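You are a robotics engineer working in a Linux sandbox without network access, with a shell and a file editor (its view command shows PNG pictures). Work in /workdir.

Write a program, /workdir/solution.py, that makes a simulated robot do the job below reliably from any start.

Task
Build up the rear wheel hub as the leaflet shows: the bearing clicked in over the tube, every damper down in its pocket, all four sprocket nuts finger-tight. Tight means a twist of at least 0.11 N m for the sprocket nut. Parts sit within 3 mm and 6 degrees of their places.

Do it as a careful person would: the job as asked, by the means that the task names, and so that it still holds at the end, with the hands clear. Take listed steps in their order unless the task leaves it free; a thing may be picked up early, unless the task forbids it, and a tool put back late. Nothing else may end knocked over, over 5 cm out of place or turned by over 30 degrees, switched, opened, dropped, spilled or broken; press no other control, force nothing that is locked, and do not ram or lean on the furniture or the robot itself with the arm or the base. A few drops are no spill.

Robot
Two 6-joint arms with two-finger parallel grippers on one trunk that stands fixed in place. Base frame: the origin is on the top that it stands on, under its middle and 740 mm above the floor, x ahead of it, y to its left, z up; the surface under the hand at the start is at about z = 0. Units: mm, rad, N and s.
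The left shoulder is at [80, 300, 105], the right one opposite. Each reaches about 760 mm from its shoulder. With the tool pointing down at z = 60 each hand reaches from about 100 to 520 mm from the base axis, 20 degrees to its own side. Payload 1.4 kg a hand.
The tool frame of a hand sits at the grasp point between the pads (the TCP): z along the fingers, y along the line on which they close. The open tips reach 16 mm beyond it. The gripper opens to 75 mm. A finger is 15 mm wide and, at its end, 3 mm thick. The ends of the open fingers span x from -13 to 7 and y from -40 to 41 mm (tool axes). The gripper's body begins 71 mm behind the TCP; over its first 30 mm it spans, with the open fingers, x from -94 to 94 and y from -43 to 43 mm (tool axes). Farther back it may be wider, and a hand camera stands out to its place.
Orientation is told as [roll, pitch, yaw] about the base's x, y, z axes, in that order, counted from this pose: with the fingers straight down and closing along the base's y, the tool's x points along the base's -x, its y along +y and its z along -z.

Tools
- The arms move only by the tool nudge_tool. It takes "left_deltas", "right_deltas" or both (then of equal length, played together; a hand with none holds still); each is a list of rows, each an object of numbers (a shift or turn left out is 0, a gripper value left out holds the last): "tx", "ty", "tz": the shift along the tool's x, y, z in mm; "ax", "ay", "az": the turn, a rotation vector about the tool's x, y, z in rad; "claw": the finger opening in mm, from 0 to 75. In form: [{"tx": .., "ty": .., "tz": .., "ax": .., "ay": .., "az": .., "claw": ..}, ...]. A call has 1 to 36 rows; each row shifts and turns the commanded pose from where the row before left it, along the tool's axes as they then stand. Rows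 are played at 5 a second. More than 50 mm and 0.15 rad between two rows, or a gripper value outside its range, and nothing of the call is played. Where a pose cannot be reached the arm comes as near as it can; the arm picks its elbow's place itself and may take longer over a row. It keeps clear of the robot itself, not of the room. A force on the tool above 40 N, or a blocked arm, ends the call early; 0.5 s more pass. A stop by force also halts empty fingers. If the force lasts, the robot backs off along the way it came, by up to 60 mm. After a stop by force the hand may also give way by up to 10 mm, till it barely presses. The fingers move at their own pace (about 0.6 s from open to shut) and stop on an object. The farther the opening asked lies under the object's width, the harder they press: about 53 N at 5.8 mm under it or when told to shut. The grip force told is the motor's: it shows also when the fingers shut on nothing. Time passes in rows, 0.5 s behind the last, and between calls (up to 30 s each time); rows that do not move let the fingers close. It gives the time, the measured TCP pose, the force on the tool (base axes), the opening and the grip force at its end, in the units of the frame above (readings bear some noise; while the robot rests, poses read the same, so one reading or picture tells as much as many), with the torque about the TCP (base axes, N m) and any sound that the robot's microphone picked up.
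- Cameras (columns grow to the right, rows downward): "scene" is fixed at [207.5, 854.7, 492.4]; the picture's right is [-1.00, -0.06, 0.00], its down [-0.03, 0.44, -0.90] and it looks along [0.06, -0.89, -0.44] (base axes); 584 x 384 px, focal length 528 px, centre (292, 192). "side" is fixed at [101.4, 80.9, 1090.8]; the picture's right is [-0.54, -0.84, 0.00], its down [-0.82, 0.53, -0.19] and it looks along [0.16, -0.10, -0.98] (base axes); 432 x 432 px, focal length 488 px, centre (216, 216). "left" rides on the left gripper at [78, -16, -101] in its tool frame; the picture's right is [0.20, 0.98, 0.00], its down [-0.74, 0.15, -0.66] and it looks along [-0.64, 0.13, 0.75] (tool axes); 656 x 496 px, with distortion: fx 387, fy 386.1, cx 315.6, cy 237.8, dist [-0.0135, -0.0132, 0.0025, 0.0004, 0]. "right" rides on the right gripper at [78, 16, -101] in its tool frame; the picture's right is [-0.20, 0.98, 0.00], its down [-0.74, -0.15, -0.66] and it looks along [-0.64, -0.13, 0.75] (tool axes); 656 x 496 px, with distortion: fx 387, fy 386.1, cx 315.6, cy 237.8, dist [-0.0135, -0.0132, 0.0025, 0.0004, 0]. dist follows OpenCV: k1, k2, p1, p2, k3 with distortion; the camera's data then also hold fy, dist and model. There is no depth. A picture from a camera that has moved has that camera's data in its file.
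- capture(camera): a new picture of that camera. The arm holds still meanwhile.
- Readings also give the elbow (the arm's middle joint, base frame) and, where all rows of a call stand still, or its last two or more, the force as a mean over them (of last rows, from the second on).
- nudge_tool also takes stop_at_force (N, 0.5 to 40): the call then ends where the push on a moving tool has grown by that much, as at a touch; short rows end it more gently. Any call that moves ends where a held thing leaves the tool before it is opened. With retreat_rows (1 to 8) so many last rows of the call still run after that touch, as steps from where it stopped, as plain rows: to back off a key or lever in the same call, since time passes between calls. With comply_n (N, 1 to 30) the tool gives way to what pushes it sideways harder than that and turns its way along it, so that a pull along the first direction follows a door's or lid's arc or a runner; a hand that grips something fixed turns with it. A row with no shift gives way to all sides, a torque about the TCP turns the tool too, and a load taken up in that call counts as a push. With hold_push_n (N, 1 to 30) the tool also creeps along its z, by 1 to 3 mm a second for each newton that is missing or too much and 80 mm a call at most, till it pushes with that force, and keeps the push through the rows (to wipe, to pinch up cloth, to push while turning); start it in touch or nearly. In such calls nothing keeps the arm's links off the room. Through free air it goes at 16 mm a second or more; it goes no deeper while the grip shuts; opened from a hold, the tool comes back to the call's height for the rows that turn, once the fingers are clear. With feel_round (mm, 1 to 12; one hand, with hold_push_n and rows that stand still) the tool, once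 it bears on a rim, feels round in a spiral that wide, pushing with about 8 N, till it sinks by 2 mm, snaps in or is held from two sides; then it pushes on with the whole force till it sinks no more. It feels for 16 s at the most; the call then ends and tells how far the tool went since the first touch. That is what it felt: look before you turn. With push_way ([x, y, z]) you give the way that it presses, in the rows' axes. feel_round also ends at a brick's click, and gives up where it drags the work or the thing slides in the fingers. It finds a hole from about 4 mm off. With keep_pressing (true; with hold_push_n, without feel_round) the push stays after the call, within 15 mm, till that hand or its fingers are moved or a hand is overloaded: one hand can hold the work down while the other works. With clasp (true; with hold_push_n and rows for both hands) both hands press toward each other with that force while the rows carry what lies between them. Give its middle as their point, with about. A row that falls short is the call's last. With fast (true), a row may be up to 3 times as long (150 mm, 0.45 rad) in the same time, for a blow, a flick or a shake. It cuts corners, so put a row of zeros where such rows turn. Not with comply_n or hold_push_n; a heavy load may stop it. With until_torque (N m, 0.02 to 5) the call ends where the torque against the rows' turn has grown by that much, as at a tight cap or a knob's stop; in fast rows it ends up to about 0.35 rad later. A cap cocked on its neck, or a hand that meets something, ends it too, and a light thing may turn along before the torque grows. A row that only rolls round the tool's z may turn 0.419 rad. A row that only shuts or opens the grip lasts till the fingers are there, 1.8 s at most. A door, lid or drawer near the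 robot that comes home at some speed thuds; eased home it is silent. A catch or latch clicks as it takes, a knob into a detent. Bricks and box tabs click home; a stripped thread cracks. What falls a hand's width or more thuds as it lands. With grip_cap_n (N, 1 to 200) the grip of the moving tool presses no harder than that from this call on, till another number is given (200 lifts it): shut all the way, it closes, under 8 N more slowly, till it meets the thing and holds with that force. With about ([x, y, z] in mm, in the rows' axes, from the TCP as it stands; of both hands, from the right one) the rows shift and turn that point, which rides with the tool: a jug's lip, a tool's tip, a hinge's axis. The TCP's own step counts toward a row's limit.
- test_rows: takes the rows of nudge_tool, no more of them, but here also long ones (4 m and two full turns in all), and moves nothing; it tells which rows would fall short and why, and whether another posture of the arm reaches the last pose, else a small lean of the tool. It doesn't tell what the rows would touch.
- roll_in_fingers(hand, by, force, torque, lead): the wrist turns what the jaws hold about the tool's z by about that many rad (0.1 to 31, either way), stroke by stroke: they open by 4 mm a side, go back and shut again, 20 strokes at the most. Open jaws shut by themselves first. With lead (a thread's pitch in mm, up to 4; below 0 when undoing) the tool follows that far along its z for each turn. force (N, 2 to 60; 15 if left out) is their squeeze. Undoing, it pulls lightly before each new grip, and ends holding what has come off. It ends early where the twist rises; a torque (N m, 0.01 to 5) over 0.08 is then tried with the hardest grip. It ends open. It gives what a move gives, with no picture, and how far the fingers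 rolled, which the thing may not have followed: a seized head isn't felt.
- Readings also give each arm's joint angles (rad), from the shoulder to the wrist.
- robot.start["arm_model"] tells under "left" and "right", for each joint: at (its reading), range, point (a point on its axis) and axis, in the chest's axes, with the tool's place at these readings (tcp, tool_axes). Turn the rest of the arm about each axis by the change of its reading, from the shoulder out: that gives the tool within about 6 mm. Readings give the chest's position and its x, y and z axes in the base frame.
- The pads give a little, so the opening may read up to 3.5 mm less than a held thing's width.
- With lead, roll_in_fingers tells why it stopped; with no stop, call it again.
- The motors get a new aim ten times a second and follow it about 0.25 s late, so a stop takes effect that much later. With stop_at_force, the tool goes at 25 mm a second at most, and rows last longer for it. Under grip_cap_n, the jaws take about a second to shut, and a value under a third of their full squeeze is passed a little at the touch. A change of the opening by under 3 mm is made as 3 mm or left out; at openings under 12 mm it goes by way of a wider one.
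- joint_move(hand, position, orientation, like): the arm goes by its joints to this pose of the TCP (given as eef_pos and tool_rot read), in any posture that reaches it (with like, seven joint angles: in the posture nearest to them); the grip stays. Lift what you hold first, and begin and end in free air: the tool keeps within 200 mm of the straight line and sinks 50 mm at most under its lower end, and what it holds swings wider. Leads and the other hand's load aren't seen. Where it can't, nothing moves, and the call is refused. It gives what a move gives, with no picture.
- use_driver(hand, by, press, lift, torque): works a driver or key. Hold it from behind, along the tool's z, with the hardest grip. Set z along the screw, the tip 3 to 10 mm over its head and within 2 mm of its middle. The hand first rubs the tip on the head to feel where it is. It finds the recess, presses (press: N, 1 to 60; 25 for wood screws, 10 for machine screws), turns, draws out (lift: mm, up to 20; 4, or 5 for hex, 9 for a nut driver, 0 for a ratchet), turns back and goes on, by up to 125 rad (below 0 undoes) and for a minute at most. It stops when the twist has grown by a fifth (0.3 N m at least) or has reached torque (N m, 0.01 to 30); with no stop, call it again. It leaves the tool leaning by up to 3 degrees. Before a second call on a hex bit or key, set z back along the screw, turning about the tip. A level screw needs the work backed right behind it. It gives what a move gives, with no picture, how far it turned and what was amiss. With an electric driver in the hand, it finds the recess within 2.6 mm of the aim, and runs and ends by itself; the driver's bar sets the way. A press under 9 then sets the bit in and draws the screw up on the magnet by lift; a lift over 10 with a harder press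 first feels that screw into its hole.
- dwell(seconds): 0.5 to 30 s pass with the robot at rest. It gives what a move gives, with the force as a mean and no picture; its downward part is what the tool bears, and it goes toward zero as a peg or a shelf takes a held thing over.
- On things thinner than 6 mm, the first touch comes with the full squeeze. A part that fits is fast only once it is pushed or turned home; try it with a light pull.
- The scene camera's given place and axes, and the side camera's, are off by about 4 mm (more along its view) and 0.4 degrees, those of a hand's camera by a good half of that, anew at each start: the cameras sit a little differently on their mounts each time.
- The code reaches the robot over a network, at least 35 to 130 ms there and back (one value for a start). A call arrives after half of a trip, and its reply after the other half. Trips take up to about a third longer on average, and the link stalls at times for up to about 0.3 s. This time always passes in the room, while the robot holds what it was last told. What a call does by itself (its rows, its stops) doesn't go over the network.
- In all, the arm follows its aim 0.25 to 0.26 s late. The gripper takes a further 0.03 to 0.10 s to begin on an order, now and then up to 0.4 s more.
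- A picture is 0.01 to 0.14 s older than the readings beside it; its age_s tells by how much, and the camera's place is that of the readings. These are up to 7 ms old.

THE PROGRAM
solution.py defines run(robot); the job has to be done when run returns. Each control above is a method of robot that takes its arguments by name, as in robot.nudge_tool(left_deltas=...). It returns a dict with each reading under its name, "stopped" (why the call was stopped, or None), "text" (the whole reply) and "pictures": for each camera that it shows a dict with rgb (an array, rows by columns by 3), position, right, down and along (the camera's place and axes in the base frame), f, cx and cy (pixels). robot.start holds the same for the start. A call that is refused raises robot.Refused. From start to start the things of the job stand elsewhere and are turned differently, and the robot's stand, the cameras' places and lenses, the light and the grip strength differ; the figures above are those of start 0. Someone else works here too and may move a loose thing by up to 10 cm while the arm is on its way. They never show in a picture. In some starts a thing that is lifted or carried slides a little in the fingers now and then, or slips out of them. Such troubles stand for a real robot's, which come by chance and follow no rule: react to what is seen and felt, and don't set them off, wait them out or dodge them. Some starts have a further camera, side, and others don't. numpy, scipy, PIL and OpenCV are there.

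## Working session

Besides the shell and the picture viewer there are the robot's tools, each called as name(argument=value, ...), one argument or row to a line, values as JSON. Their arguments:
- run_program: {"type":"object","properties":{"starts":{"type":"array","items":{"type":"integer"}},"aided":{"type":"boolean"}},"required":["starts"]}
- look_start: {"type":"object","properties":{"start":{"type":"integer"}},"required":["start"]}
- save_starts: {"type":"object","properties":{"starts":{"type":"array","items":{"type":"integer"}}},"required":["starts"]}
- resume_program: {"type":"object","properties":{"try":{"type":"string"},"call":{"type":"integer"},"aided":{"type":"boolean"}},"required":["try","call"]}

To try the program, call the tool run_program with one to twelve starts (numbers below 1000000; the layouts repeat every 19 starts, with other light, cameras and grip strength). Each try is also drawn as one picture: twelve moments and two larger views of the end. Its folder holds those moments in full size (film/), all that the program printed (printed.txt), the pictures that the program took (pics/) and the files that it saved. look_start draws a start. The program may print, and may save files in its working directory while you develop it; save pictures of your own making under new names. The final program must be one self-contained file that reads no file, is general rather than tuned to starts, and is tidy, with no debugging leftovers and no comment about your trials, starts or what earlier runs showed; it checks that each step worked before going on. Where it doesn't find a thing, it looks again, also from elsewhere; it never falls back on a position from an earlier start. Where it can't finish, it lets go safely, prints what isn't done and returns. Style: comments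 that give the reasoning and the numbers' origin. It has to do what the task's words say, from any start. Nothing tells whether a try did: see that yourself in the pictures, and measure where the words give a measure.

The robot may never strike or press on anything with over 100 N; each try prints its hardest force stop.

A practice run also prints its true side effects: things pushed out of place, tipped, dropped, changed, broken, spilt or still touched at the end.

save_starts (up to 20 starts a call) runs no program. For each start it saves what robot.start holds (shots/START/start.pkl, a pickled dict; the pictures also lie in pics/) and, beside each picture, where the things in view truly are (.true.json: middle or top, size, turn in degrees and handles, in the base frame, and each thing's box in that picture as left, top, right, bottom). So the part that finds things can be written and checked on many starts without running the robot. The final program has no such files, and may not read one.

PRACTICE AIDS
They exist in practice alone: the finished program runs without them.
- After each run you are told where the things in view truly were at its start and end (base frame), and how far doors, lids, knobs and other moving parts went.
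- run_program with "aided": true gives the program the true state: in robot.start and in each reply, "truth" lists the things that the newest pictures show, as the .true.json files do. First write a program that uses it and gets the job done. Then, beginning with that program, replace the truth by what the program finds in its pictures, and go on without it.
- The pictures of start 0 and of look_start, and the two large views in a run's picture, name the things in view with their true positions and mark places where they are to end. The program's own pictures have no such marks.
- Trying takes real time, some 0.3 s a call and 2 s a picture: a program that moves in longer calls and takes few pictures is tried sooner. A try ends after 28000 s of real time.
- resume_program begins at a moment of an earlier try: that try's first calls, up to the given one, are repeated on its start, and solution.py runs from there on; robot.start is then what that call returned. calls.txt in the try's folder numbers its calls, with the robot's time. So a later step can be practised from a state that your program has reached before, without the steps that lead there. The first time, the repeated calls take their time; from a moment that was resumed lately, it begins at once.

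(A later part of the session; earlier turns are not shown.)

```bash
cd /workdir; cat src/50_landmarks.py src/55_parts.py
```

```text
# ---------------------------------------------------------------- the big things, and calibration by them

CELL = 2.0
MAP_X, MAP_Y = np.arange(0, 700, CELL), np.arange(-640, 640, CELL)
LEVEL_SPREAD = [0.004, 0.004, 0.2, 10, 10, 1.0]  # of a thing that stands on a known level
FEET = {HUB: MAT_TOP, CARRIER: BOARD_TOP, SPROCKET: 26.0}  # the sprocket waits on pegs


def map_points(z):
    x, y = np.meshgrid(MAP_X, MAP_Y, indexing="ij")
    return np.stack([x, y, np.full_like(x, z)], -1)


def from_above(view, z):
    """The picture laid out on a level: (colours, which cells it shows)."""
    points = map_points(z)
    shown = view.shows(points[::4, ::4], 3.0).astype(np.uint8)
    shown = cv2.erode(cv2.resize(shown, points.shape[1::-1], interpolation=cv2.INTER_NEAREST), np.ones((5, 5)))
    return view.sample(view.tone, view.pixels(points)), shown > 0


def peaks_of(image, apart, above):
    """The local maxima's (row, column), the highest first."""
    found = np.argwhere((image >= cv2.dilate(image, np.ones((apart, apart)))) & (image > above))
    return found[np.argsort(-image[tuple(found.T)])]


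def levelled(pose, z):
    return shift(pose[0, 3], pose[1, 3], z) @ turn(Z, yaw_of(pose))


def find_fingers(arm, pictures):
    """Where the open fingers truly stand before the camera: (pose in the camera's frame, share of edges found)."""
    shape, views = finger_shape(), [View(picture, arm.mount) for picture in pictures]
    starts = [slid(shape, np.eye(4), view, 24, 1.5, level=False)[1] for view in views]
    fits = [Fit(shape, start, views, [0.004] * 3 + [3] * 3, (5, 3, 2, 2), np.eye(4)) for start in starts[:4]]
    best = max(fits, key=lambda fit: fit.share)
    return inverse(arm.mount) @ best.pose, best.share


def round_centres(view):
    """Pixels that many edges point at from 59 or 23 mm away, as the rims and bosses of the big things do."""
    colours, shown = from_above(view, 55)
    slopes = np.stack([cv2.Sobel(colours.sum(2), -1, *order) / 24 for order in ((0, 1), (1, 0))], -1)
    strength = np.linalg.norm(slopes, axis=2) * shown
    cells = np.argwhere(strength > 0.015)
    ways, weights = unit(slopes[tuple(cells.T)]), np.minimum(strength[tuple(cells.T)], 0.04)
    votes = np.zeros(shown.shape, np.float32)
    for radius, worth in ((59, 1.0), (-59, 1.0), (23, 2.0), (-23, 2.0)):
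        at = np.clip(np.rint(cells + ways * radius / CELL).astype(int), 0, np.array(shown.shape) - 1)
        np.add.at(votes, tuple(at.T), worth * weights)
    votes = cv2.GaussianBlur(votes, (0, 0), 1.5) - cv2.GaussianBlur(votes, (0, 0), 6)
    points = [map_points(55)[tuple(cell)] for cell in peaks_of(votes, 25, 0.06)]
    return [view.pixels(point) for point in points if 120 < point[0] < 520][:3]


def fit_big(kind, view, pixel, rough):
    """The best fit of a big thing whose top's middle shows at this pixel. rough: the camera isn't calibrated."""
    guesses = []
    for lift in (-16, 0, 16) if rough else (0,):
        middle = view.on_level(pixel, FEET[kind] + lift + 0.9 * kind.height)[0]
        stand = shift(middle[0], middle[1], FEET[kind] + lift)
        stand = slid(kind.shape, stand, view, 14, 2)[1]
        guesses.append(max((slid(kind.shape, stand @ turn(Z, yaw), view, 4, 2) for yaw in np.arange(0, 90, 7.5) * DEG),
                           key=lambda guess: guess[0]))
    spread = [0.06, 0.06, 0.1, 20, 20, 20] if rough else LEVEL_SPREAD
    return max((Fit(kind.shape, pose, [view], spread, (6, 5, 4, 3, 2, 2)) for _, pose in guesses), key=lambda fit: fit.count)


def convincing(fit):
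    return fit.share > 0.55 and fit.count > 0.35 * len(fit.shape.edges)


def big_things_in(view, kinds, rough):
    for pixel in round_centres(view):
        for kind in kinds:
            fit = fit_big(kind, view, pixel, rough)
            if convincing(fit):
                yield kind, fit
                break


def best_rectangle(votes, depth, width):
    """Where a rectangle that lies about square to the base covers the most votes: (their mean, its pose)."""
    tried = []
    for yaw in np.arange(-12, 12.1, 0.5):
        turning = cv2.getRotationMatrix2D((len(MAP_Y) / 2, len(MAP_X) / 2), -yaw, 1)
        turned = cv2.warpAffine(votes.astype(np.float32), turning, votes.shape[::-1])
        _, best, _, cell = cv2.minMaxLoc(cv2.blur(turned, (int(width / CELL), int(depth / CELL)), borderType=cv2.BORDER_CONSTANT))
        column, row = cv2.invertAffineTransform(turning) @ [*cell, 1]
        tried.append((best, MAP_X[0] + row * CELL, MAP_Y[0] + column * CELL, yaw))
    best, x, y, yaw = max(tried)
    return best, shift(x, y) @ turn(Z, yaw * DEG)


def find_board(views):
    """The board is where the picture is redder than green; the table is the other way round."""
    maps = [from_above(view, BOARD_TOP) for view in views]
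    wood = sum(shown * np.clip(40 * (colours[..., 0] - colours[..., 1]), -1, 1) for colours, shown in maps)
    share, pose = best_rectangle(np.clip(wood, -1, 1), *2 * BOARD_HALF)
    return Thing(BOARD, pose) if share > 0.25 else None


def beyond_board(board, points):
    """How far points lie outside the board's edges; below zero they are over it."""
    return (np.abs(apply(inverse(board.pose), points)[..., :2]) - BOARD_HALF).max(-1)


def find_leaflet(views, board):
    """Paper holds more blue than wood and table do. The leaflet's foot is where a strip of it begins."""
    outside, paper = beyond_board(board, map_points(0)), np.zeros((len(MAP_X), len(MAP_Y)))
    for view in views:
        colours, shown = from_above(view, 0)
        wood = colours[shown & (outside < -10), 2]
        if len(wood) > 300:
            paper += shown * np.clip(8 * (colours[..., 2] / np.median(wood) - 1.1), -1, 1)
    paper = np.clip(paper, -1, 1)
    share, pose = best_rectangle((paper - np.roll(paper, 7, 0)) / 2 * (outside > 0), 7 * CELL, 2 * LEAFLET_HALF)
    return Thing(LEAFLET, pose @ shift(-7 * CELL)) if share > 0.3 else None


def sight(calibration, views, landmarks, reach, blur=1.0):
    """Adds the sightings of landmarks that are known to within reach pixels."""
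    for view in views:
        for landmark in landmarks:
            view.behind([other for other in landmarks if other is not landmark and other.kind is not BOARD])
            shape, pose = landmark.kind.shape, landmark.pose
            if reach > 4 and landmark.kind is not BOARD:
                pose = slid(shape, pose, view, reach, 1.5)[1]
            rounds = (reach, 0.6 * reach, 3, 2, 2) if landmark.kind is BOARD else (4, 3, 2, 2)
            fit = Fit(shape, pose, [view], [0.02] * 3 + [10] * 3, rounds)
            if fit.share > 0.5 and fit.count > (12 if landmark.kind is BOARD else 30):
                calibration.add(view, landmark, fit, blur)


def calibrate(calibration, views):
    """Finds the board and the big things, and the arms' errors along with them. Returns them by kind."""
    sightings = [(kind, fit, view) for view in views for kind, fit in big_things_in(view.behind([]), FEET, True)]
    landmarks = {}
    for kind, fit, view in sorted(sightings, key=lambda sighting: -sighting[1].count):
        landmark = landmarks.setdefault(kind, Thing(kind, levelled(fit.pose, FEET[kind])))
        fit = aligned(fit, landmark)
        calibration.add(view, landmark, fit, 3.0)
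    note("first sightings", [(kind.name, view.arm.name[0], round(fit.share, 2)) for kind, fit, view in sightings])
    if not landmarks:
        return landmarks
    calibration.solve()
    board = find_board([view.behind([]) for view in views])
    if board:
        landmarks[BOARD] = board
    for reach, blur in ((20, 3.0), (8, 1.5), (3, 1.0)):
        calibration.sightings.clear()
        sight(calibration, views, list(landmarks.values()), reach, blur)
        misfits = calibration.solve()
        note("sightings", len(misfits), "misfit", np.median(misfits).round(1), misfits.max().round(1))
    return landmarks


def aligned(fit, thing):
    """The fit, turned by the thing's symmetry to lie nearest to its known pose."""
    period = 2 * np.pi / thing.kind.folds
    offset = yaw_of(inverse(thing.pose) @ fit.pose)
    fit.pose = fit.pose @ turn(Z, wrap(offset, period) - offset)
    return fit
# ---------------------------------------------------------------- finding the small parts

# How each kind can rest on a flat top: (turn from upright, yaws that look different in degrees).
ALL_ROUND, HALF_ROUND = range(0, 360, 15), range(0, 180, 15)
ON_SIDE, ON_HEAD = turn(Y, 90 * DEG), turn(X, np.pi)
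NUT_ON_SIDE = turn(Y, 100 * DEG) @ turn(Z, 30 * DEG)  # on its flange and one flat's upper edge
RESTS = {
    TUBE: [(np.eye(4), [0]), (ON_SIDE, HALF_ROUND)],
    COLLAR: [(np.eye(4), [0]), (ON_SIDE, HALF_ROUND)],
    BEARING: [(np.eye(4), [0]), (ON_SIDE, HALF_ROUND)],
    NUT: [(np.eye(4), [0, 15, 30, 45]), (NUT_ON_SIDE, ALL_ROUND), (ON_HEAD, [0, 30])],
    DAMPER: [(np.eye(4), ALL_ROUND), (ON_HEAD, ALL_ROUND), (ON_SIDE, ALL_ROUND), (inverse(ON_SIDE), ALL_ROUND)],
}
LEAST_EDGE = {TUBE: 10, COLLAR: 12, BEARING: 20, NUT: 5, DAMPER: 18}  # mm; about a third of what a clear view gives


def set_on(kind, attitude, x, y, level):
    """The pose of a thing turned so, with its middle over (x, y) and its lowest point on the level."""
    middle = apply(attitude, kind.middle)
    return shift(x - middle[0], y - middle[1], level - apply(attitude, kind.points)[:, 2].min()) @ attitude


def over_board(board, point):
    """How far the point lies inside the board's nearest edge, and the way out over that edge."""
    local = apply(inverse(board.pose), point)[:2]
    axis = np.argmin(BOARD_HALF - np.abs(local))
    return (BOARD_HALF - np.abs(local))[axis], board.pose[:3, axis] * np.sign(local[axis])


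def guesses_at(kind, view, pixel, board, rare):
    """The poses that a thing may have whose middle shows at this pixel: (pose, whether it rests flat)."""
    inside, outward = over_board(board, view.on_level(pixel, 15)[0])
    levels = [level for level, fits in ((BOARD_TOP, inside > -8), (0.0, inside < 3)) if fits]
    rests = RESTS[kind][:1] if kind in (BEARING, DAMPER) and not rare else RESTS[kind]
    guesses = [(turn(Z, yaw * DEG) @ rest, level, True) for rest, yaws in rests for yaw in yaws for level in levels]
    if kind in (BEARING, DAMPER) and -32 < inside < 6:
        leans = [turn(np.cross(Z, outward), lean * DEG) for lean in (20, 35, 50)]
        guesses += [(lean @ turn(Z, yaw * DEG), 0.0, False) for lean in leans for yaw in RESTS[kind][0][1]]
    for attitude, level, flat in guesses:
        height = apply(set_on(kind, attitude, 0, 0, level), kind.middle)[2]
        yield set_on(kind, attitude, *view.on_level(pixel, height)[0, :2], level), flat


def evidence(shape, pose, view):
    """How much edge a pose explains: pixels of it that show, less pixels that are missing. Also the mean contrast."""
    edges = carried(pose, view.edges_of(shape, pose))
    if len(edges) < 8:
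        return 0.0, 0.0
    pixels, normals, polar = view.trace(edges)
    slope = view.contrast(pixels[:, None] + normals[:, None] * np.array([-2.0, 0.0, 2.0])[:, None], normals, polar)
    # A soft slope, as of a shadow or a stain, is no edge.
    sharp = np.maximum(slope[:, 1] - 0.8 * np.minimum(slope[:, 0], slope[:, 2]), 0)
    shown = sharp / (sharp + 1.2 * view.faint)
    apart = np.linalg.norm(pixels[:, None] - pixels, axis=2)
    lengths = 8 / np.maximum(1 - apart / 8, 0).sum(1)
    return float(lengths @ (shown - 0.4)), float(lengths @ shown / lengths.sum())


def tones_of(kind, pose, view):
    """The colours on a thing, and those around it."""
    eye = apply(inverse(pose), place(view.pose))
    across = unit(np.cross(kind.middle - eye, [0.3, 0.2, 1]))
    steps = np.linspace(-1, 1, 15) * (np.linalg.norm(kind.points - kind.middle, axis=1).max() + 9)
    grid = kind.middle + steps[:, None, None] * across + steps[:, None] * unit(np.cross(across, kind.middle - eye))
    grid = grid.reshape(-1, 3)
    colours = view.sample(view.tone, view.pixels(apply(pose, grid))[None])[0]
    shown = view.shows(apply(pose, grid))
    on, near = (covers(kind.bulk, eye, grid, grown, True) for grown in (-1.0, 4.0))
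    return colours[on & shown], colours[~near & shown]


def looks_like(kind, pose, view):
    on, around = tones_of(kind, pose, view)
    if len(on) < 4 or len(around) < 10:
        return False
    brightness = on.mean(1) / np.percentile(around.mean(1), 60)
    orange = (on[:, 0] > 1.2 * on[:, 1]) & (on[:, 1] > 1.15 * on[:, 2])
    if kind.shape.dark:
        return np.percentile(brightness, 75) < 0.92 and orange.mean() < 0.05
    return orange.mean() > 0.08 if kind is BEARING else orange.mean() < 0.05 and np.percentile(brightness, 90) > 0.7


def resting_spread(flat):
    return [0.01, 0.01, 0.2, 10, 10, 1.0] if flat else [0.15, 0.15, 0.2, 10, 10, 2.5]


class Sighting(Thing):
    """A guess, fitted to some views and weighed. The first view is the one in which it was spotted."""

    def __init__(self, kind, pose, flat, views):
        super().__init__(kind, Fit(kind.shape, pose, views, resting_spread(flat), (4, 3, 2, 2)).pose)
        self.flat, self.views = flat, views
        scores, contrasts = zip(*(evidence(kind.shape, self.pose, view) for view in views))
        self.score, self.contrast = np.mean(scores), np.mean([contrast for contrast in contrasts if contrast] or [0])
        # The score counts pixels; as millimetres of edge it can be held against the part's size.
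        scale = np.mean([view.focal[0] / np.linalg.norm(self.middle - place(view.pose)) for view in views])
        self.sure = self.contrast > 0.55 and self.score > LEAST_EDGE[kind] * scale and looks_like(kind, self.pose, views[0])


def clear_views(views, point, radius):
    """The views that show all around a point, the nearest and steepest first."""
    ring = np.vstack([point + ring_points(radius, 0, 8), point])
    clear = [view for view in views if view.shows(ring).all()]
    return sorted(clear, key=lambda view: np.linalg.norm(place(view.pose) - point) ** 2 / (view.pose[2, 3] - point[2]))


def sightings_at(view, pixel, kinds, board, rare):
    """The likeliest few of all that may lie near a pixel."""
    scale = view.focal[0] / np.linalg.norm(view.on_level(pixel, 15)[0] - place(view.pose))
    sightings = []
    for kind in kinds:
        reach = {DAMPER: 22, TUBE: 18, BEARING: 12}.get(kind, 8) * scale
        slides = []
        for pose, flat in guesses_at(kind, view, pixel, board, rare):
            pose = slid(kind.shape, pose, view, reach, max(1.5, reach / 12))[1]
            pose = slid(kind.shape, pose, view, 2, 1)[1]
            slides.append((evidence(kind.shape, pose, view)[0], pose, flat))
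        slides.sort(key=lambda slide: -slide[0])
        sightings += [Sighting(kind, pose, flat, [view]) for _, pose, flat in slides[:5]]
    return sorted((one for one in sightings if looks_like(one.kind, one.pose, view)), key=lambda one: -one.score)[:5]


def part_at(view, pixel, kinds, board, others=(), rare=False):
    """The likeliest part at a pixel, or None. Other views have their say where they show the place."""
    guesses = sightings_at(view, pixel, kinds, board, rare)
    if not guesses or guesses[0].contrast < 0.45:
        return None
    views = [view] + clear_views([other for other in others if other is not view], guesses[0].middle, 14)[:2]
    sightings = [Sighting(one.kind, one.pose, one.flat, views) for one in guesses]
    for again in views[::-1]:
        best = max(sightings, key=lambda one: one.score)
        if not 0.45 < best.contrast < 0.7:
            break
        guesses = sightings_at(again, again.pixels(best.middle), kinds, board, rare)
        sightings += [Sighting(one.kind, one.pose, one.flat, views) for one in guesses]
    best = max(sightings, key=lambda one: one.score)
    note("   at", view.on_level(pixel, 15)[0], len(views), len(sightings), best.kind.name, int(tilt_of(best.pose) / DEG), int(best.score), round(best.contrast, 2), best.sure)
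    return best if best.sure else None


def odd_spots(view, board, mat):
    """Where the picture stands out from the board, the mat or the table: (how much, point, how much darker)."""
    colours, shown = from_above(view, BOARD_TOP)
    points, logs = map_points(BOARD_TOP), np.log(np.maximum(colours, 0.1))
    parts = np.stack([logs.mean(2), 3 * (logs[..., 0] - logs[..., 1]), 3 * (logs[..., 1] - logs[..., 2])], -1).astype(np.float32)
    off_board = beyond_board(board, points)
    off_mat = np.abs(apply(inverse(mat), points)[..., :2]).max(-1) - MAT_HALF
    odd = np.zeros_like(parts)
    for ground in ((off_board < -1.5) & (off_mat > 3), off_mat < -3, (off_board > 1.5) & (off_board < 170)):
        weight = ground & shown
        if weight.sum() > 200:
            usual = np.median(parts[weight], axis=0)
            plain = (weight & (np.linalg.norm(parts - usual, axis=2) < 0.3)).astype(np.float32)[..., None]
            smooth = cv2.blur(parts * plain, (31, 31)) + 0.02 * usual
            odd[weight] = (parts - smooth / (cv2.blur(plain, (31, 31))[..., None] + 0.02))[weight]
    size = cv2.GaussianBlur(np.linalg.norm(odd, axis=2), (0, 0), 2.0)
    darkness = cv2.GaussianBlur(-odd[..., 0], (0, 0), 2.0)
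    # No part fills two fifths of a square of 100 mm; cloth and the table's edge do.
    crowded = cv2.blur((size > 0.2).astype(np.float32), (51, 51)) > 0.4 * cv2.blur(shown.astype(np.float32), (51, 51))
    return [(size[cell], points[cell], darkness[cell]) for cell in map(tuple, peaks_of(size, 9, 0.2)) if not crowded[cell]]


def overlap(thing, other):
    return any(solid.distance(apply(inverse(a.pose), np.vstack([apply(b.pose, b.kind.points), b.middle]))).min() < -1.5
               for a, b in ((thing, other), (other, thing)) for solid in a.kind.bulk)


def find_parts(views, board, mat, known, missing, rare=False):
    """Tries the odd spots of these views, the plainest first, until a part for each of the missing kinds is found.

    A faint sighting may be a shadow or a corner of something else, so it counts only after all the clear ones.
    """
    missing, found, faint, spots, tried = list(missing), [], [], [], []

    def accept(part):
        if part.kind in missing and not any(overlap(part, other) for other in found):
            found.append(part)
            missing.remove(part.kind)

    for view in views:
        for size, point, darkness in odd_spots(view.behind(known), board, mat):
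            room = view.shows(point + ring_points(28, 0, 8)).mean()
            spots.append((min(size, 0.6) * room ** 2 / np.linalg.norm(place(view.pose) - point), view, point, darkness))
    for _, view, point, darkness in sorted(spots, key=lambda spot: -spot[0]):
        kinds = [kind for kind in RESTS if kind in missing and (darkness > 0.2 or not kind.shape.dark)]
        if not kinds or sum(np.linalg.norm(point - other) < 18 for other in tried) > 1:
            continue
        if view.behind(known + found + [part for part in faint if len(part.views) > 2]).shows(point[None], 6.0, True)[0]:
            tried.append(point)
            part = part_at(view, view.pixels(point), kinds, board, [other.behind(known + found) for other in views], rare)
            if part and part.contrast > 0.66 and part.score > 15:
                accept(part)
            elif part:
                faint.append(part)
    for part in sorted(faint, key=lambda part: -(part.contrast - 0.5) * np.sqrt(len(part.views) * part.score)):
        accept(part)
    return found
```

```bash
cd /workdir; cat src/60_room.py src/65_plans.py src/70_hands.py
```

```text
# ---------------------------------------------------------------- keeping clear of things

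FAR = 45.0  # gaps beyond this aren't told apart
TRAVEL_GAP = 18.0  # the arm cuts corners and sags by about a centimetre
TRAVEL_FLOOR = 42.0  # with that gap, above the tallest loose part, wherever someone may have put it


def lifted(q, angle):
    """The arm swung up about its shoulder. That works where the wrist's limit keeps a level hand from rising."""
    return np.maximum(q - angle * np.eye(6)[1], [-9, -1.0, -9, -9, -9, -9])


class Room:
    """All that is known to stand on the table."""

    def __init__(self):
        self.things = [Thing(STAND, np.eye(4))]

    def besides(self, *these):
        return [thing for thing in self.things if thing not in these]

    def gaps(self, points, without=(), floor=0.0):
        flat = points.reshape(-1, 3)
        gaps = np.minimum(flat[:, 2] - floor, 2 * FAR)
        for thing in self.besides(*without):
            corners = apply(thing.pose, thing.kind.points)
            near = np.flatnonzero(((flat > corners.min(0) - 2 * FAR) & (flat < corners.max(0) + 2 * FAR)).all(1))
            local = apply(inverse(thing.pose), flat[near])
            for solid in thing.kind.bulk:
                close = np.linalg.norm(local - solid.middle, axis=1) - solid.radius < gaps[near]
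                gaps[near[close]] = np.minimum(gaps[near[close]], solid.distance(local[close]))
        return gaps.reshape(points.shape[:-1])

    def clearance(self, arm, q, opening, without=(), load=None, floor=0.0):
        """The least gap of the hand, the forearm and a load's points, for each set of joint angles."""
        points = hand_points(arm.side, opening)
        # The form is known less well far from the tips: 4 mm less at 100 mm.
        radii = 0.04 * (TIP - points[:, 2])
        points, radii = np.vstack([points, [-WRIST_TO_TCP[0], 0, -120]]), np.r_[radii, 36]
        if load is not None:
            points, radii = np.vstack([points, load]), np.r_[radii, np.zeros(len(load))]
        _, elbow, pitch, wrist = np.moveaxis(arm.links(q), -2, 0)
        links = np.stack([elbow, (elbow + pitch) / 2, pitch, wrist], -2)
        gaps = self.gaps(np.concatenate([apply(arm.tool_at(q), points), links], -2), without, floor)
        return np.minimum(gaps - np.r_[radii, 55, 45, 50, 55], FAR).min(-1)

    def routes(self, arm, goal, opening):
        """Ways by the joints from the arm's present goal to another, the clear and short ones first."""
        load = apply(arm.hold, arm.held.kind.points) if arm.held else None
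        start, tight = arm.goal, []
        ways = [[goal]] + [[lifted(start, up), lifted(goal, down), goal] for up, down in SWINGS]
        ways += [[lifted(start, 0.3), np.r_[start[0], HIGH, start[4:]], np.r_[goal[0], HIGH, goal[4:]], lifted(goal, 0.3), goal]]
        for corners in ways:
            path = np.vstack([start, arm.filled(corners, 14.0)])
            gaps = self.clearance(arm, path, opening, [arm.held], load, TRAVEL_FLOOR)
            along = np.r_[0, np.cumsum(np.linalg.norm(np.diff(place(forward(arm.side, path)), axis=0), axis=1))]
            # Both ends may be tight, but the way has to open out from them.
            needed = np.minimum(np.minimum(gaps[0] + 0.15 * along, gaps[-1] + 0.15 * (along[-1] - along)) - 2, TRAVEL_GAP)
            if (gaps >= needed).all():
                yield corners
            else:
                tight.append(((needed - gaps).max(), len(tight), corners))
        yield from (corners for lack, _, corners in sorted(tight) if lack < 10)


SWINGS = sorted(((up, down) for up in (0, 0.12, 0.25, 0.45) for down in (0, 0.12, 0.25, 0.45) if up + down), key=sum)
HIGH = [-0.45, 1.8, 1.35]  # shoulder, elbow and wrist with the tips some 220 mm up
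# ---------------------------------------------------------------- how to hold a part

class Grip:
    """A way to hold a part, in the part's frame.

    The fingers close on point, along the y axis turned by yaw, and their tips reach overlap beyond it.
    The tool leans by lean about that closing line. slack is how much wider than width they come down.
    """

    def __init__(self, point, yaw, overlap, lean, width, slack=12.0, cost=0.0):
        self.lean, self.width, self.opening = lean * DEG, width, min(width + slack, OPEN)
        self.closing = turn(Z, yaw * DEG)[:3, 1]
        self.cost = cost + (lean / 16) ** 2
        # The pad's middle moves toward -x as the fin widens.
        self.tool = shift(*point) @ turn(Z, yaw * DEG) @ TOOL_DOWN @ turn(Y, self.lean) @ shift(0.3 * overlap - 0.5, 0, overlap - TIP)


def leans(most, step=8):
    return range(-most, most + 1, step)


def damper_grips(height, overlap, leans):
    """Across one block from its inner face to its rim, or along it from the slot to its end."""
    across = [Grip((37.9, 12.8 * side, height), 103 * side + half, overlap, lean, 31.7)
              for side in (1, -1) for half in (0, 180) for lean in leans]
    along = [Grip((41.5, 21.5 * side, height), half, overlap, lean, 31.0, 7.0, 1.5)
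             for side in (1, -1) for half in (0, 180) for lean in leans]
    return across + along


# Grips that leave a part's lower end free to enter its seat.
FINE_GRIPS = {
    TUBE: [Grip((0, 0, 38), 0, 5, lean, 19.0) for lean in leans(24)],
    BEARING: [Grip((0, 0, 9.5), 0, 3, lean, 36.6) for lean in leans(16)],
    DAMPER: damper_grips(15, 4, leans(24)),
    CARRIER: [Grip((0, 0, 30), 0, 4, lean, 47.5, 12.0) for lean in leans(16, 4)],
    # Through two neighbouring lightening holes, whose nearest edges are 44.6 mm apart.
    SPROCKET: [Grip((24.05, 24.05, 3), 45 + half, 2.5, lean, 48.0, 15.0) for half in (0, 180) for lean in leans(8, 4)],
    NUT: [Grip((0, 0, 8.5), 0, 4, lean, 12.8) for lean in leans(16)],
    COLLAR: [Grip((0, 0, 20), 0, 4, lean, 21.7) for lean in leans(24)],
}
# Grips from any side, to stand up a part that lies.
ANY_LEAN = range(-180, 180, 6)
ROUGH_GRIPS = {
    TUBE: [Grip((0, 0, 28), 0, 3.5, lean, 19.0) for lean in ANY_LEAN],
    BEARING: [Grip((0, 0, 6), 0, 2.5, lean, 36.6) for lean in ANY_LEAN],
    DAMPER: damper_grips(11, 4, range(-180, 180, 15)),
    NUT: [Grip((0, 0, 7.5), yaw, 2, lean, width) for yaw, width in ((0, 12.8), (30, 14.7)) for lean in ANY_LEAN],
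    COLLAR: [Grip((0, 0, 14), 0, 3.5, lean, 21.7) for lean in ANY_LEAN],
}
HOVER = 42.0  # how far back along the tool a part is looked at before it is taken
OVER_MOUTH = 8.0  # how far above its seat's mouth a part has to go straight


def symmetries(kind):
    count = kind.folds or 24
    turns = turn(Z, np.arange(count) * 2 * np.pi / count)
    return np.vstack([turns, turns @ shift(z=kind.height) @ ON_HEAD]) if kind in (TUBE, BEARING, COLLAR) else turns


class Seat:
    """Where a part goes. mouths: its poses in the base's frame as it is about to enter; any of them will do.

    entry: how deep it is taken in the fingers. depth: how deep it ends.
    """

    def __init__(self, base, mouths, entry, depth):
        self.base, self.mouths, self.entry, self.depth = base, np.array(mouths), entry, depth


class Plan:
    """An arm takes a part with a grip, and brings it to end: a mouth of its seat, or a pose on the table."""

    def __init__(self, cost, arm, grip, symmetry, end, seat=None):
        self.cost, self.arm, self.grip, self.symmetry, self.end, self.seat = cost, arm, grip, symmetry, end, seat


class Planner:
    def __init__(self, room, arms):
        self.room, self.arms = room, arms

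    def ease(self, arm, stages, opening, without):
        """A cost for passing through tool poses (stages, options): infinite if out of reach or too near a thing."""
        costs = np.full(stages.shape[1], np.inf)
        # Steeper than 70 degrees the gripper's body would meet the table anyway.
        able = np.flatnonzero(stages[0, :, 2, 2] < -0.34)
        if len(able):
            q = arm.joints_for(stages[:, able])
            room = joint_room(q).min(0)
            able, q, room = able[room > 0.04], q[:, room > 0.04], room[room > 0.04]
        if len(able):
            gaps = self.room.clearance(arm, q, opening, without)
            cost = 0.1 / room + 2 / np.maximum(gaps[0], 0.1) + 8 / np.maximum(gaps[-1], 0.1) + 0.05 * q[0, :, 5] ** 2
            costs[able] = np.where(gaps.min(0) > 0.8, cost, np.inf)
        return costs

    def taking(self, arm, grip, poses, part):
        tools = poses @ grip.tool
        costs = self.ease(arm, tools @ shift(z=[[0], [-12], [-HOVER]]), grip.opening, [part])
        # Fingers that close on a slope shove the part before they hold it.
        return costs + 3 * tools[:, 2, 1] ** 2 + 2 * tools[:, 2, 0] ** 2

    def seating(self, arm, grip, seat, part):
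        tools = seat.base.pose @ seat.mouths @ grip.tool
        return self.ease(arm, shift(z=[[-seat.entry], [OVER_MOUTH]]) @ tools, grip.width + 5, [part]) + grip.cost

    def direct(self, part, seat):
        """The plans that bring a part to its seat in one go, the best first."""
        plans, turns = [], symmetries(part.kind)
        for arm in self.arms:
            for grip in FINE_GRIPS[part.kind]:
                ends = self.seating(arm, grip, seat, part)
                if np.isfinite(ends.min()):
                    costs = self.taking(arm, grip, part.pose @ turns, part) + ends.min()
                    plans += [Plan(costs[k], arm, grip, turns[k], seat.mouths[ends.argmin()], seat) for k in np.argsort(costs)[:2]]
        return sorted((plan for plan in plans if np.isfinite(plan.cost)), key=lambda plan: plan.cost)

    def free_spots(self, part, board):
        """Level places between the arms with room for a hand around the part, the roomiest first."""
        spots = np.array([[x, y, 0.0] for x in range(150, 461, 20) for y in range(-220, 281, 20)])
        outside, radius = beyond_board(board, spots), np.linalg.norm(part.kind.points[:, :2] - part.kind.middle[:2], axis=1).max()
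        spots[:, 2] = np.where(outside < 0, BOARD_TOP, 0)
        free = np.minimum(self.room.gaps(spots + [0, 0, 8], [part, board], -100), np.abs(outside) + 25) - radius
        merit = np.minimum(free, 45) - 0.08 * np.max([np.linalg.norm(spots - arm_base(side), axis=1) for side in (1, -1)], 0)
        chosen = []
        for spot in spots[[k for k in np.argsort(-merit) if free[k] > 26]]:
            if all(np.linalg.norm(spot - other) > 50 for other in chosen):
                chosen.append(spot)
        return chosen[:7]

    def relayed(self, part, seat, board):
        """The plans that put a part down elsewhere, more upright or within reach of the other arm."""
        kind, turns, yaws = part.kind, symmetries(part.kind), turn(Z, np.arange(24) * 15 * DEG)
        lying = min(tilt_of(part.pose @ turns)) > 60 * DEG
        takes = []
        for arm in self.arms:
            own = []
            for grip in (ROUGH_GRIPS if lying else FINE_GRIPS)[kind]:
                costs = self.taking(arm, grip, part.pose @ turns, part)
                own.append((costs.min() + grip.cost * (0.25 if lying else 0.5), len(own), arm, grip, turns[costs.argmin()]))
            takes += [take for take in sorted(own)[:4] if np.isfinite(take[0])]
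        seatings = [(arm, grip, self.seating(arm, grip, seat, part).min()) for arm in self.arms for grip in FINE_GRIPS[kind]]
        seatings = sorted((one for one in seatings if np.isfinite(one[2])), key=lambda one: one[2])[:6]
        plans = []
        for spot in self.free_spots(part, board):
            upright = np.array([set_on(kind, yaw, *spot) for yaw in yaws])
            onward = np.min([self.taking(arm, grip, upright, part) + cost for arm, grip, cost in seatings] + [np.full(24, 30.0)], 0)
            if kind is not DAMPER:
                onward[:] = np.sort(onward)[4]
            for cost, _, arm, grip, symmetry in takes:
                # What is left of the tilt, the part makes up by itself as it is let go.
                for left in (0, 10, 20, 30, 45, 70, 90, 110) if lying else (0,):
                    attitudes = yaws @ turn(grip.closing, -np.sign(grip.lean) * left * DEG)
                    ends = np.array([set_on(kind, attitude, spot[0], spot[1], spot[2] + 0.5) for attitude in attitudes])
                    costs = self.ease(arm, shift(z=[[0], [25]]) @ ends @ grip.tool, grip.opening, [part]) + onward
                    if np.isfinite(costs.min()):
                        plans.append(Plan(cost + costs.min() + left / 5, arm, grip, symmetry, ends[costs.argmin()]))
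                        break
        return sorted(plans, key=lambda plan: plan.cost)
# ---------------------------------------------------------------- looking, taking and putting

# Joint angles of the right arm from which its camera covers its half of the table; mirrored for the left.
SURVEY = np.array([[-0.1, -0.2, 1.76, 1.4, -0.42, 1.86], [0.12, -0.46, 1.98, 1.41, -0.45, 1.93],
                   [0.06, -0.33, 1.89, 1.41, 0.46, -1.03], [0.64, 0.39, 1.14, 1.12, 0.47, -1.77],
                   [0.71, 0.24, 1.29, 1.32, 0.45, -1.88], [0.0, -0.74, 1.97, 1.41, 0.17, -1.19],
                   [-0.35, -0.55, 2.02, 1.41, 0.46, -1.76]])
PARK = np.array([-0.35, -0.55, 1.9, 1.4, 0, 0])


class Trouble(Exception):
    """Something didn't go as planned; the step begins again with a new look."""


def own(arm, q):
    return q * [-arm.side, 1, 1, 1, -arm.side, -arm.side]


def in_axes(pose, spread):
    """The covariance in world axes of six deviations about and along a pose's own axes."""
    axes = np.kron(np.eye(2), pose[:3, :3])
    return axes @ np.diag(np.square(spread)) @ axes.T


class Hands:
    def __init__(self, robot):
        self.robot, self.room = robot, Room()
        self.arms = [Arm(robot, "right"), Arm(robot, "left")]
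        self.planner = Planner(self.room, self.arms)
        self.assembly = []  # the hub and what is on it

    # ---- going about

    def travel(self, arm, goal, opening=None):
        for other in self.arms:
            if other is not arm:
                self.park(other)
        self.go(arm, goal, opening)

    def go(self, arm, goal, opening=None):
        for corners in self.room.routes(arm, goal, max(arm.opening, opening or 0)):
            path = arm.filled(corners)
            if arm.can_play(path):
                arm.trim = np.zeros(6)
                arm.play(np.vstack([path, goal]), None if opening is None else {max(0, len(path) - 3): opening})
                return
        raise Trouble("the %s hand has no clear way" % arm.name)

    def park(self, arm):
        if np.abs(arm.goal - own(arm, PARK)).max() > 0.05:
            self.go(arm, own(arm, PARK))

    # ---- seeing

    def survey(self):
        views = []
        for arm in self.arms:
            arm.play(arm.filled([own(arm, PARK)]))
        for arm in self.arms:
            pictures = []
            for q in own(arm, SURVEY):
                arm.play(arm.filled([q]))
                pictures.append(arm.look())
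            arm.play(arm.filled([own(arm, PARK)]))
            arm.fingers, share = find_fingers(arm, [view.picture for view in pictures])
            note("fingers", share)
            views += pictures
        self.calibration = Calibration(self.arms)
        landmarks = calibrate(self.calibration, views)
        self.board, self.hub, self.carrier, self.sprocket = (landmarks[kind] for kind in (BOARD, HUB, CARRIER, SPROCKET))
        self.mat, self.assembly, self.views = self.hub.pose, [self.hub], views
        self.room.things += landmarks.values()
        self.room.things.append(find_leaflet([view.behind([self.hub, self.carrier, self.sprocket]) for view in views], self.board))
        missing = [TUBE, BEARING, COLLAR] + [DAMPER, NUT] * 4
        self.room.things += find_parts(views, self.board, self.mat, self.room.besides(self.board), missing)
        note([(thing.kind.name, thing.middle.round()) for thing in self.room.things])

    def screens(self, *these):
        return self.room.besides(self.board, *these)

    def see_part(self, part, view):
        """Brings a loose part's pose up to date from a close view."""
        view.behind(self.screens(part))
        kind, before = part.kind, part.pose
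        if kind in FEET:
            fit = Fit(kind.shape, slid(kind.shape, part.pose, view, 10, 1.5)[1], [view], [0.003, 0.003, 0.05, 5, 5, 1.0], (4, 3, 2, 2), levelled(part.pose, FEET[kind]))
            part.pose = fit.pose
            note("  see", kind.name, fit.share, fit.count, difference(part.pose, before))
            return
        seen = Sighting(kind, slid(kind.shape, part.pose, view, 12, 1.5)[1], part.flat, [view])
        note("  see", kind.name, round(seen.score), round(seen.contrast, 2), seen.sure, difference(seen.pose, before), "z", seen.pose[2, 3])
        if not seen.sure:
            raise Trouble("the %s isn't where it was" % kind.name)
        part.pose = seen.pose

    def see_held(self, arm, view):
        part = arm.held
        view.behind([])
        expected = view.tool @ arm.hold
        start = slid(part.kind.shape, expected, view, 8, 1.0, level=False)[1]
        fit = Fit(part.kind.shape, start, [view], in_axes(view.tool, [0.02, 0.05, 0.05, 2, 0.6, 0.7]), (4, 3, 2, 2), expected)
        note("  held", part.kind.name, round(fit.share, 2), round(fit.count), np.round(evidence(part.kind.shape, fit.pose, view), 2), difference(inverse(view.tool) @ fit.pose, arm.hold) * [57, 57, 57, 1, 1, 1])
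        part.pose, arm.hold = fit.pose, inverse(view.tool) @ fit.pose
        note("view", view, part)

    def see_base(self, base, view):
        view.behind([thing for thing in self.screens(base) if thing is not self.hub])
        expected = levelled(base.pose, base.level)
        start = slid(base.kind.shape, base.pose, view, 8, 1.0)[1]
        fit = Fit(base.kind.shape, start, [view], [0.003, 0.003, 0.03, 3, 3, 0.7], (4, 3, 2, 2), expected)
        note("  base", base.kind.name, round(fit.share, 2), round(fit.count), difference(fit.pose, expected) * [57, 57, 57, 1, 1, 1])
        change = fit.pose @ inverse(base.pose)
        for thing in self.assembly:
            thing.pose = change @ thing.pose
        note("view", view, base)

    # ---- taking

    def take(self, part, plan):
        arm, grip = plan.arm, plan.grip
        part.pose, hold = part.pose @ plan.symmetry, inverse(grip.tool)
        hover = arm.joints_for(part.pose @ inverse(hold) @ shift(z=-HOVER))
        wide = self.room.clearance(arm, hover, OPEN) > 5
        self.travel(arm, hover, OPEN if wide else grip.opening)
        self.see_part(part, arm.look())
        tool = part.pose @ inverse(hold)
        path = arm.line(tool @ shift(z=-HOVER / 2))
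        arm.play(np.vstack([path] + [path[-1:]] * 2), {0: grip.opening})
        arm.settle(0.8)
        arm.glide(tool, 5.0)
        arm.settle(0.8)
        before = arm.tool
        arm.set_claw(0)
        note("  took", part.kind.name, arm.opening, arm.reply[arm.name + "_gripper_force"], difference(arm.tool, tool), difference(arm.tool, before))
        arm.held, arm.hold = part, inverse(before) @ part.pose
        arm.hold = shift(y=place(hold)[1] - place(arm.hold)[1]) @ arm.hold
        arm.glide(tool @ shift(z=-HOVER), 8.0)
        note("  lifted", arm.opening, difference(arm.tool, arm.wanted))

    def let_go(self, arm, opening):
        part = arm.held
        part.pose, arm.held = arm.tool @ arm.hold, None
        arm.set_claw(opening)

    # ---- putting

    def tool_over(self, arm, plan, height):
        """The tool's pose that holds the part so high over its mouth."""
        return plan.seat.base.pose @ shift(z=height) @ plan.end @ inverse(arm.hold)

    def watch(self, arm, base):
        view = arm.look()
        self.see_held(arm, view)
        self.see_base(base, view)

    def enter(self, arm, plan):
        seat = plan.seat
        self.travel(arm, lifted(arm.joints_for(self.tool_over(arm, plan, OVER_MOUTH)), 0.05))
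        self.watch(arm, seat.base)
        for attempt in range(5):
            arm.glide(self.tool_over(arm, plan, 3.0), 6.0)
            arm.settle()
            self.watch(arm, seat.base)
            arm.glide(self.tool_over(arm, plan, 2.0))
            arm.settle()
            height = 2.0
            while height > -seat.entry:
                height = max(height - (1.5 if height > -5 else 4), -seat.entry - 0.01)
                arm.glide(self.tool_over(arm, plan, height), 2.0)
                lag = difference(arm.tool, arm.wanted)
                note("   down", height, lag[3:], arm.reply[arm.name + "_contact_force"])
                if lag[5] > 3:
                    break
                if height > -1:
                    arm.trim[3:5] -= 0.5 * lag[3:5]
            else:
                return
        raise Trouble("the %s doesn't go in" % arm.held.kind.name)

    def withdraw(self, arm, plan):
        arm.glide(shift(z=plan.seat.entry + OVER_MOUTH) @ arm.wanted, 6.0)
        arm.play(arm.filled([lifted(arm.goal, 0.08)]), {0: OPEN})
```

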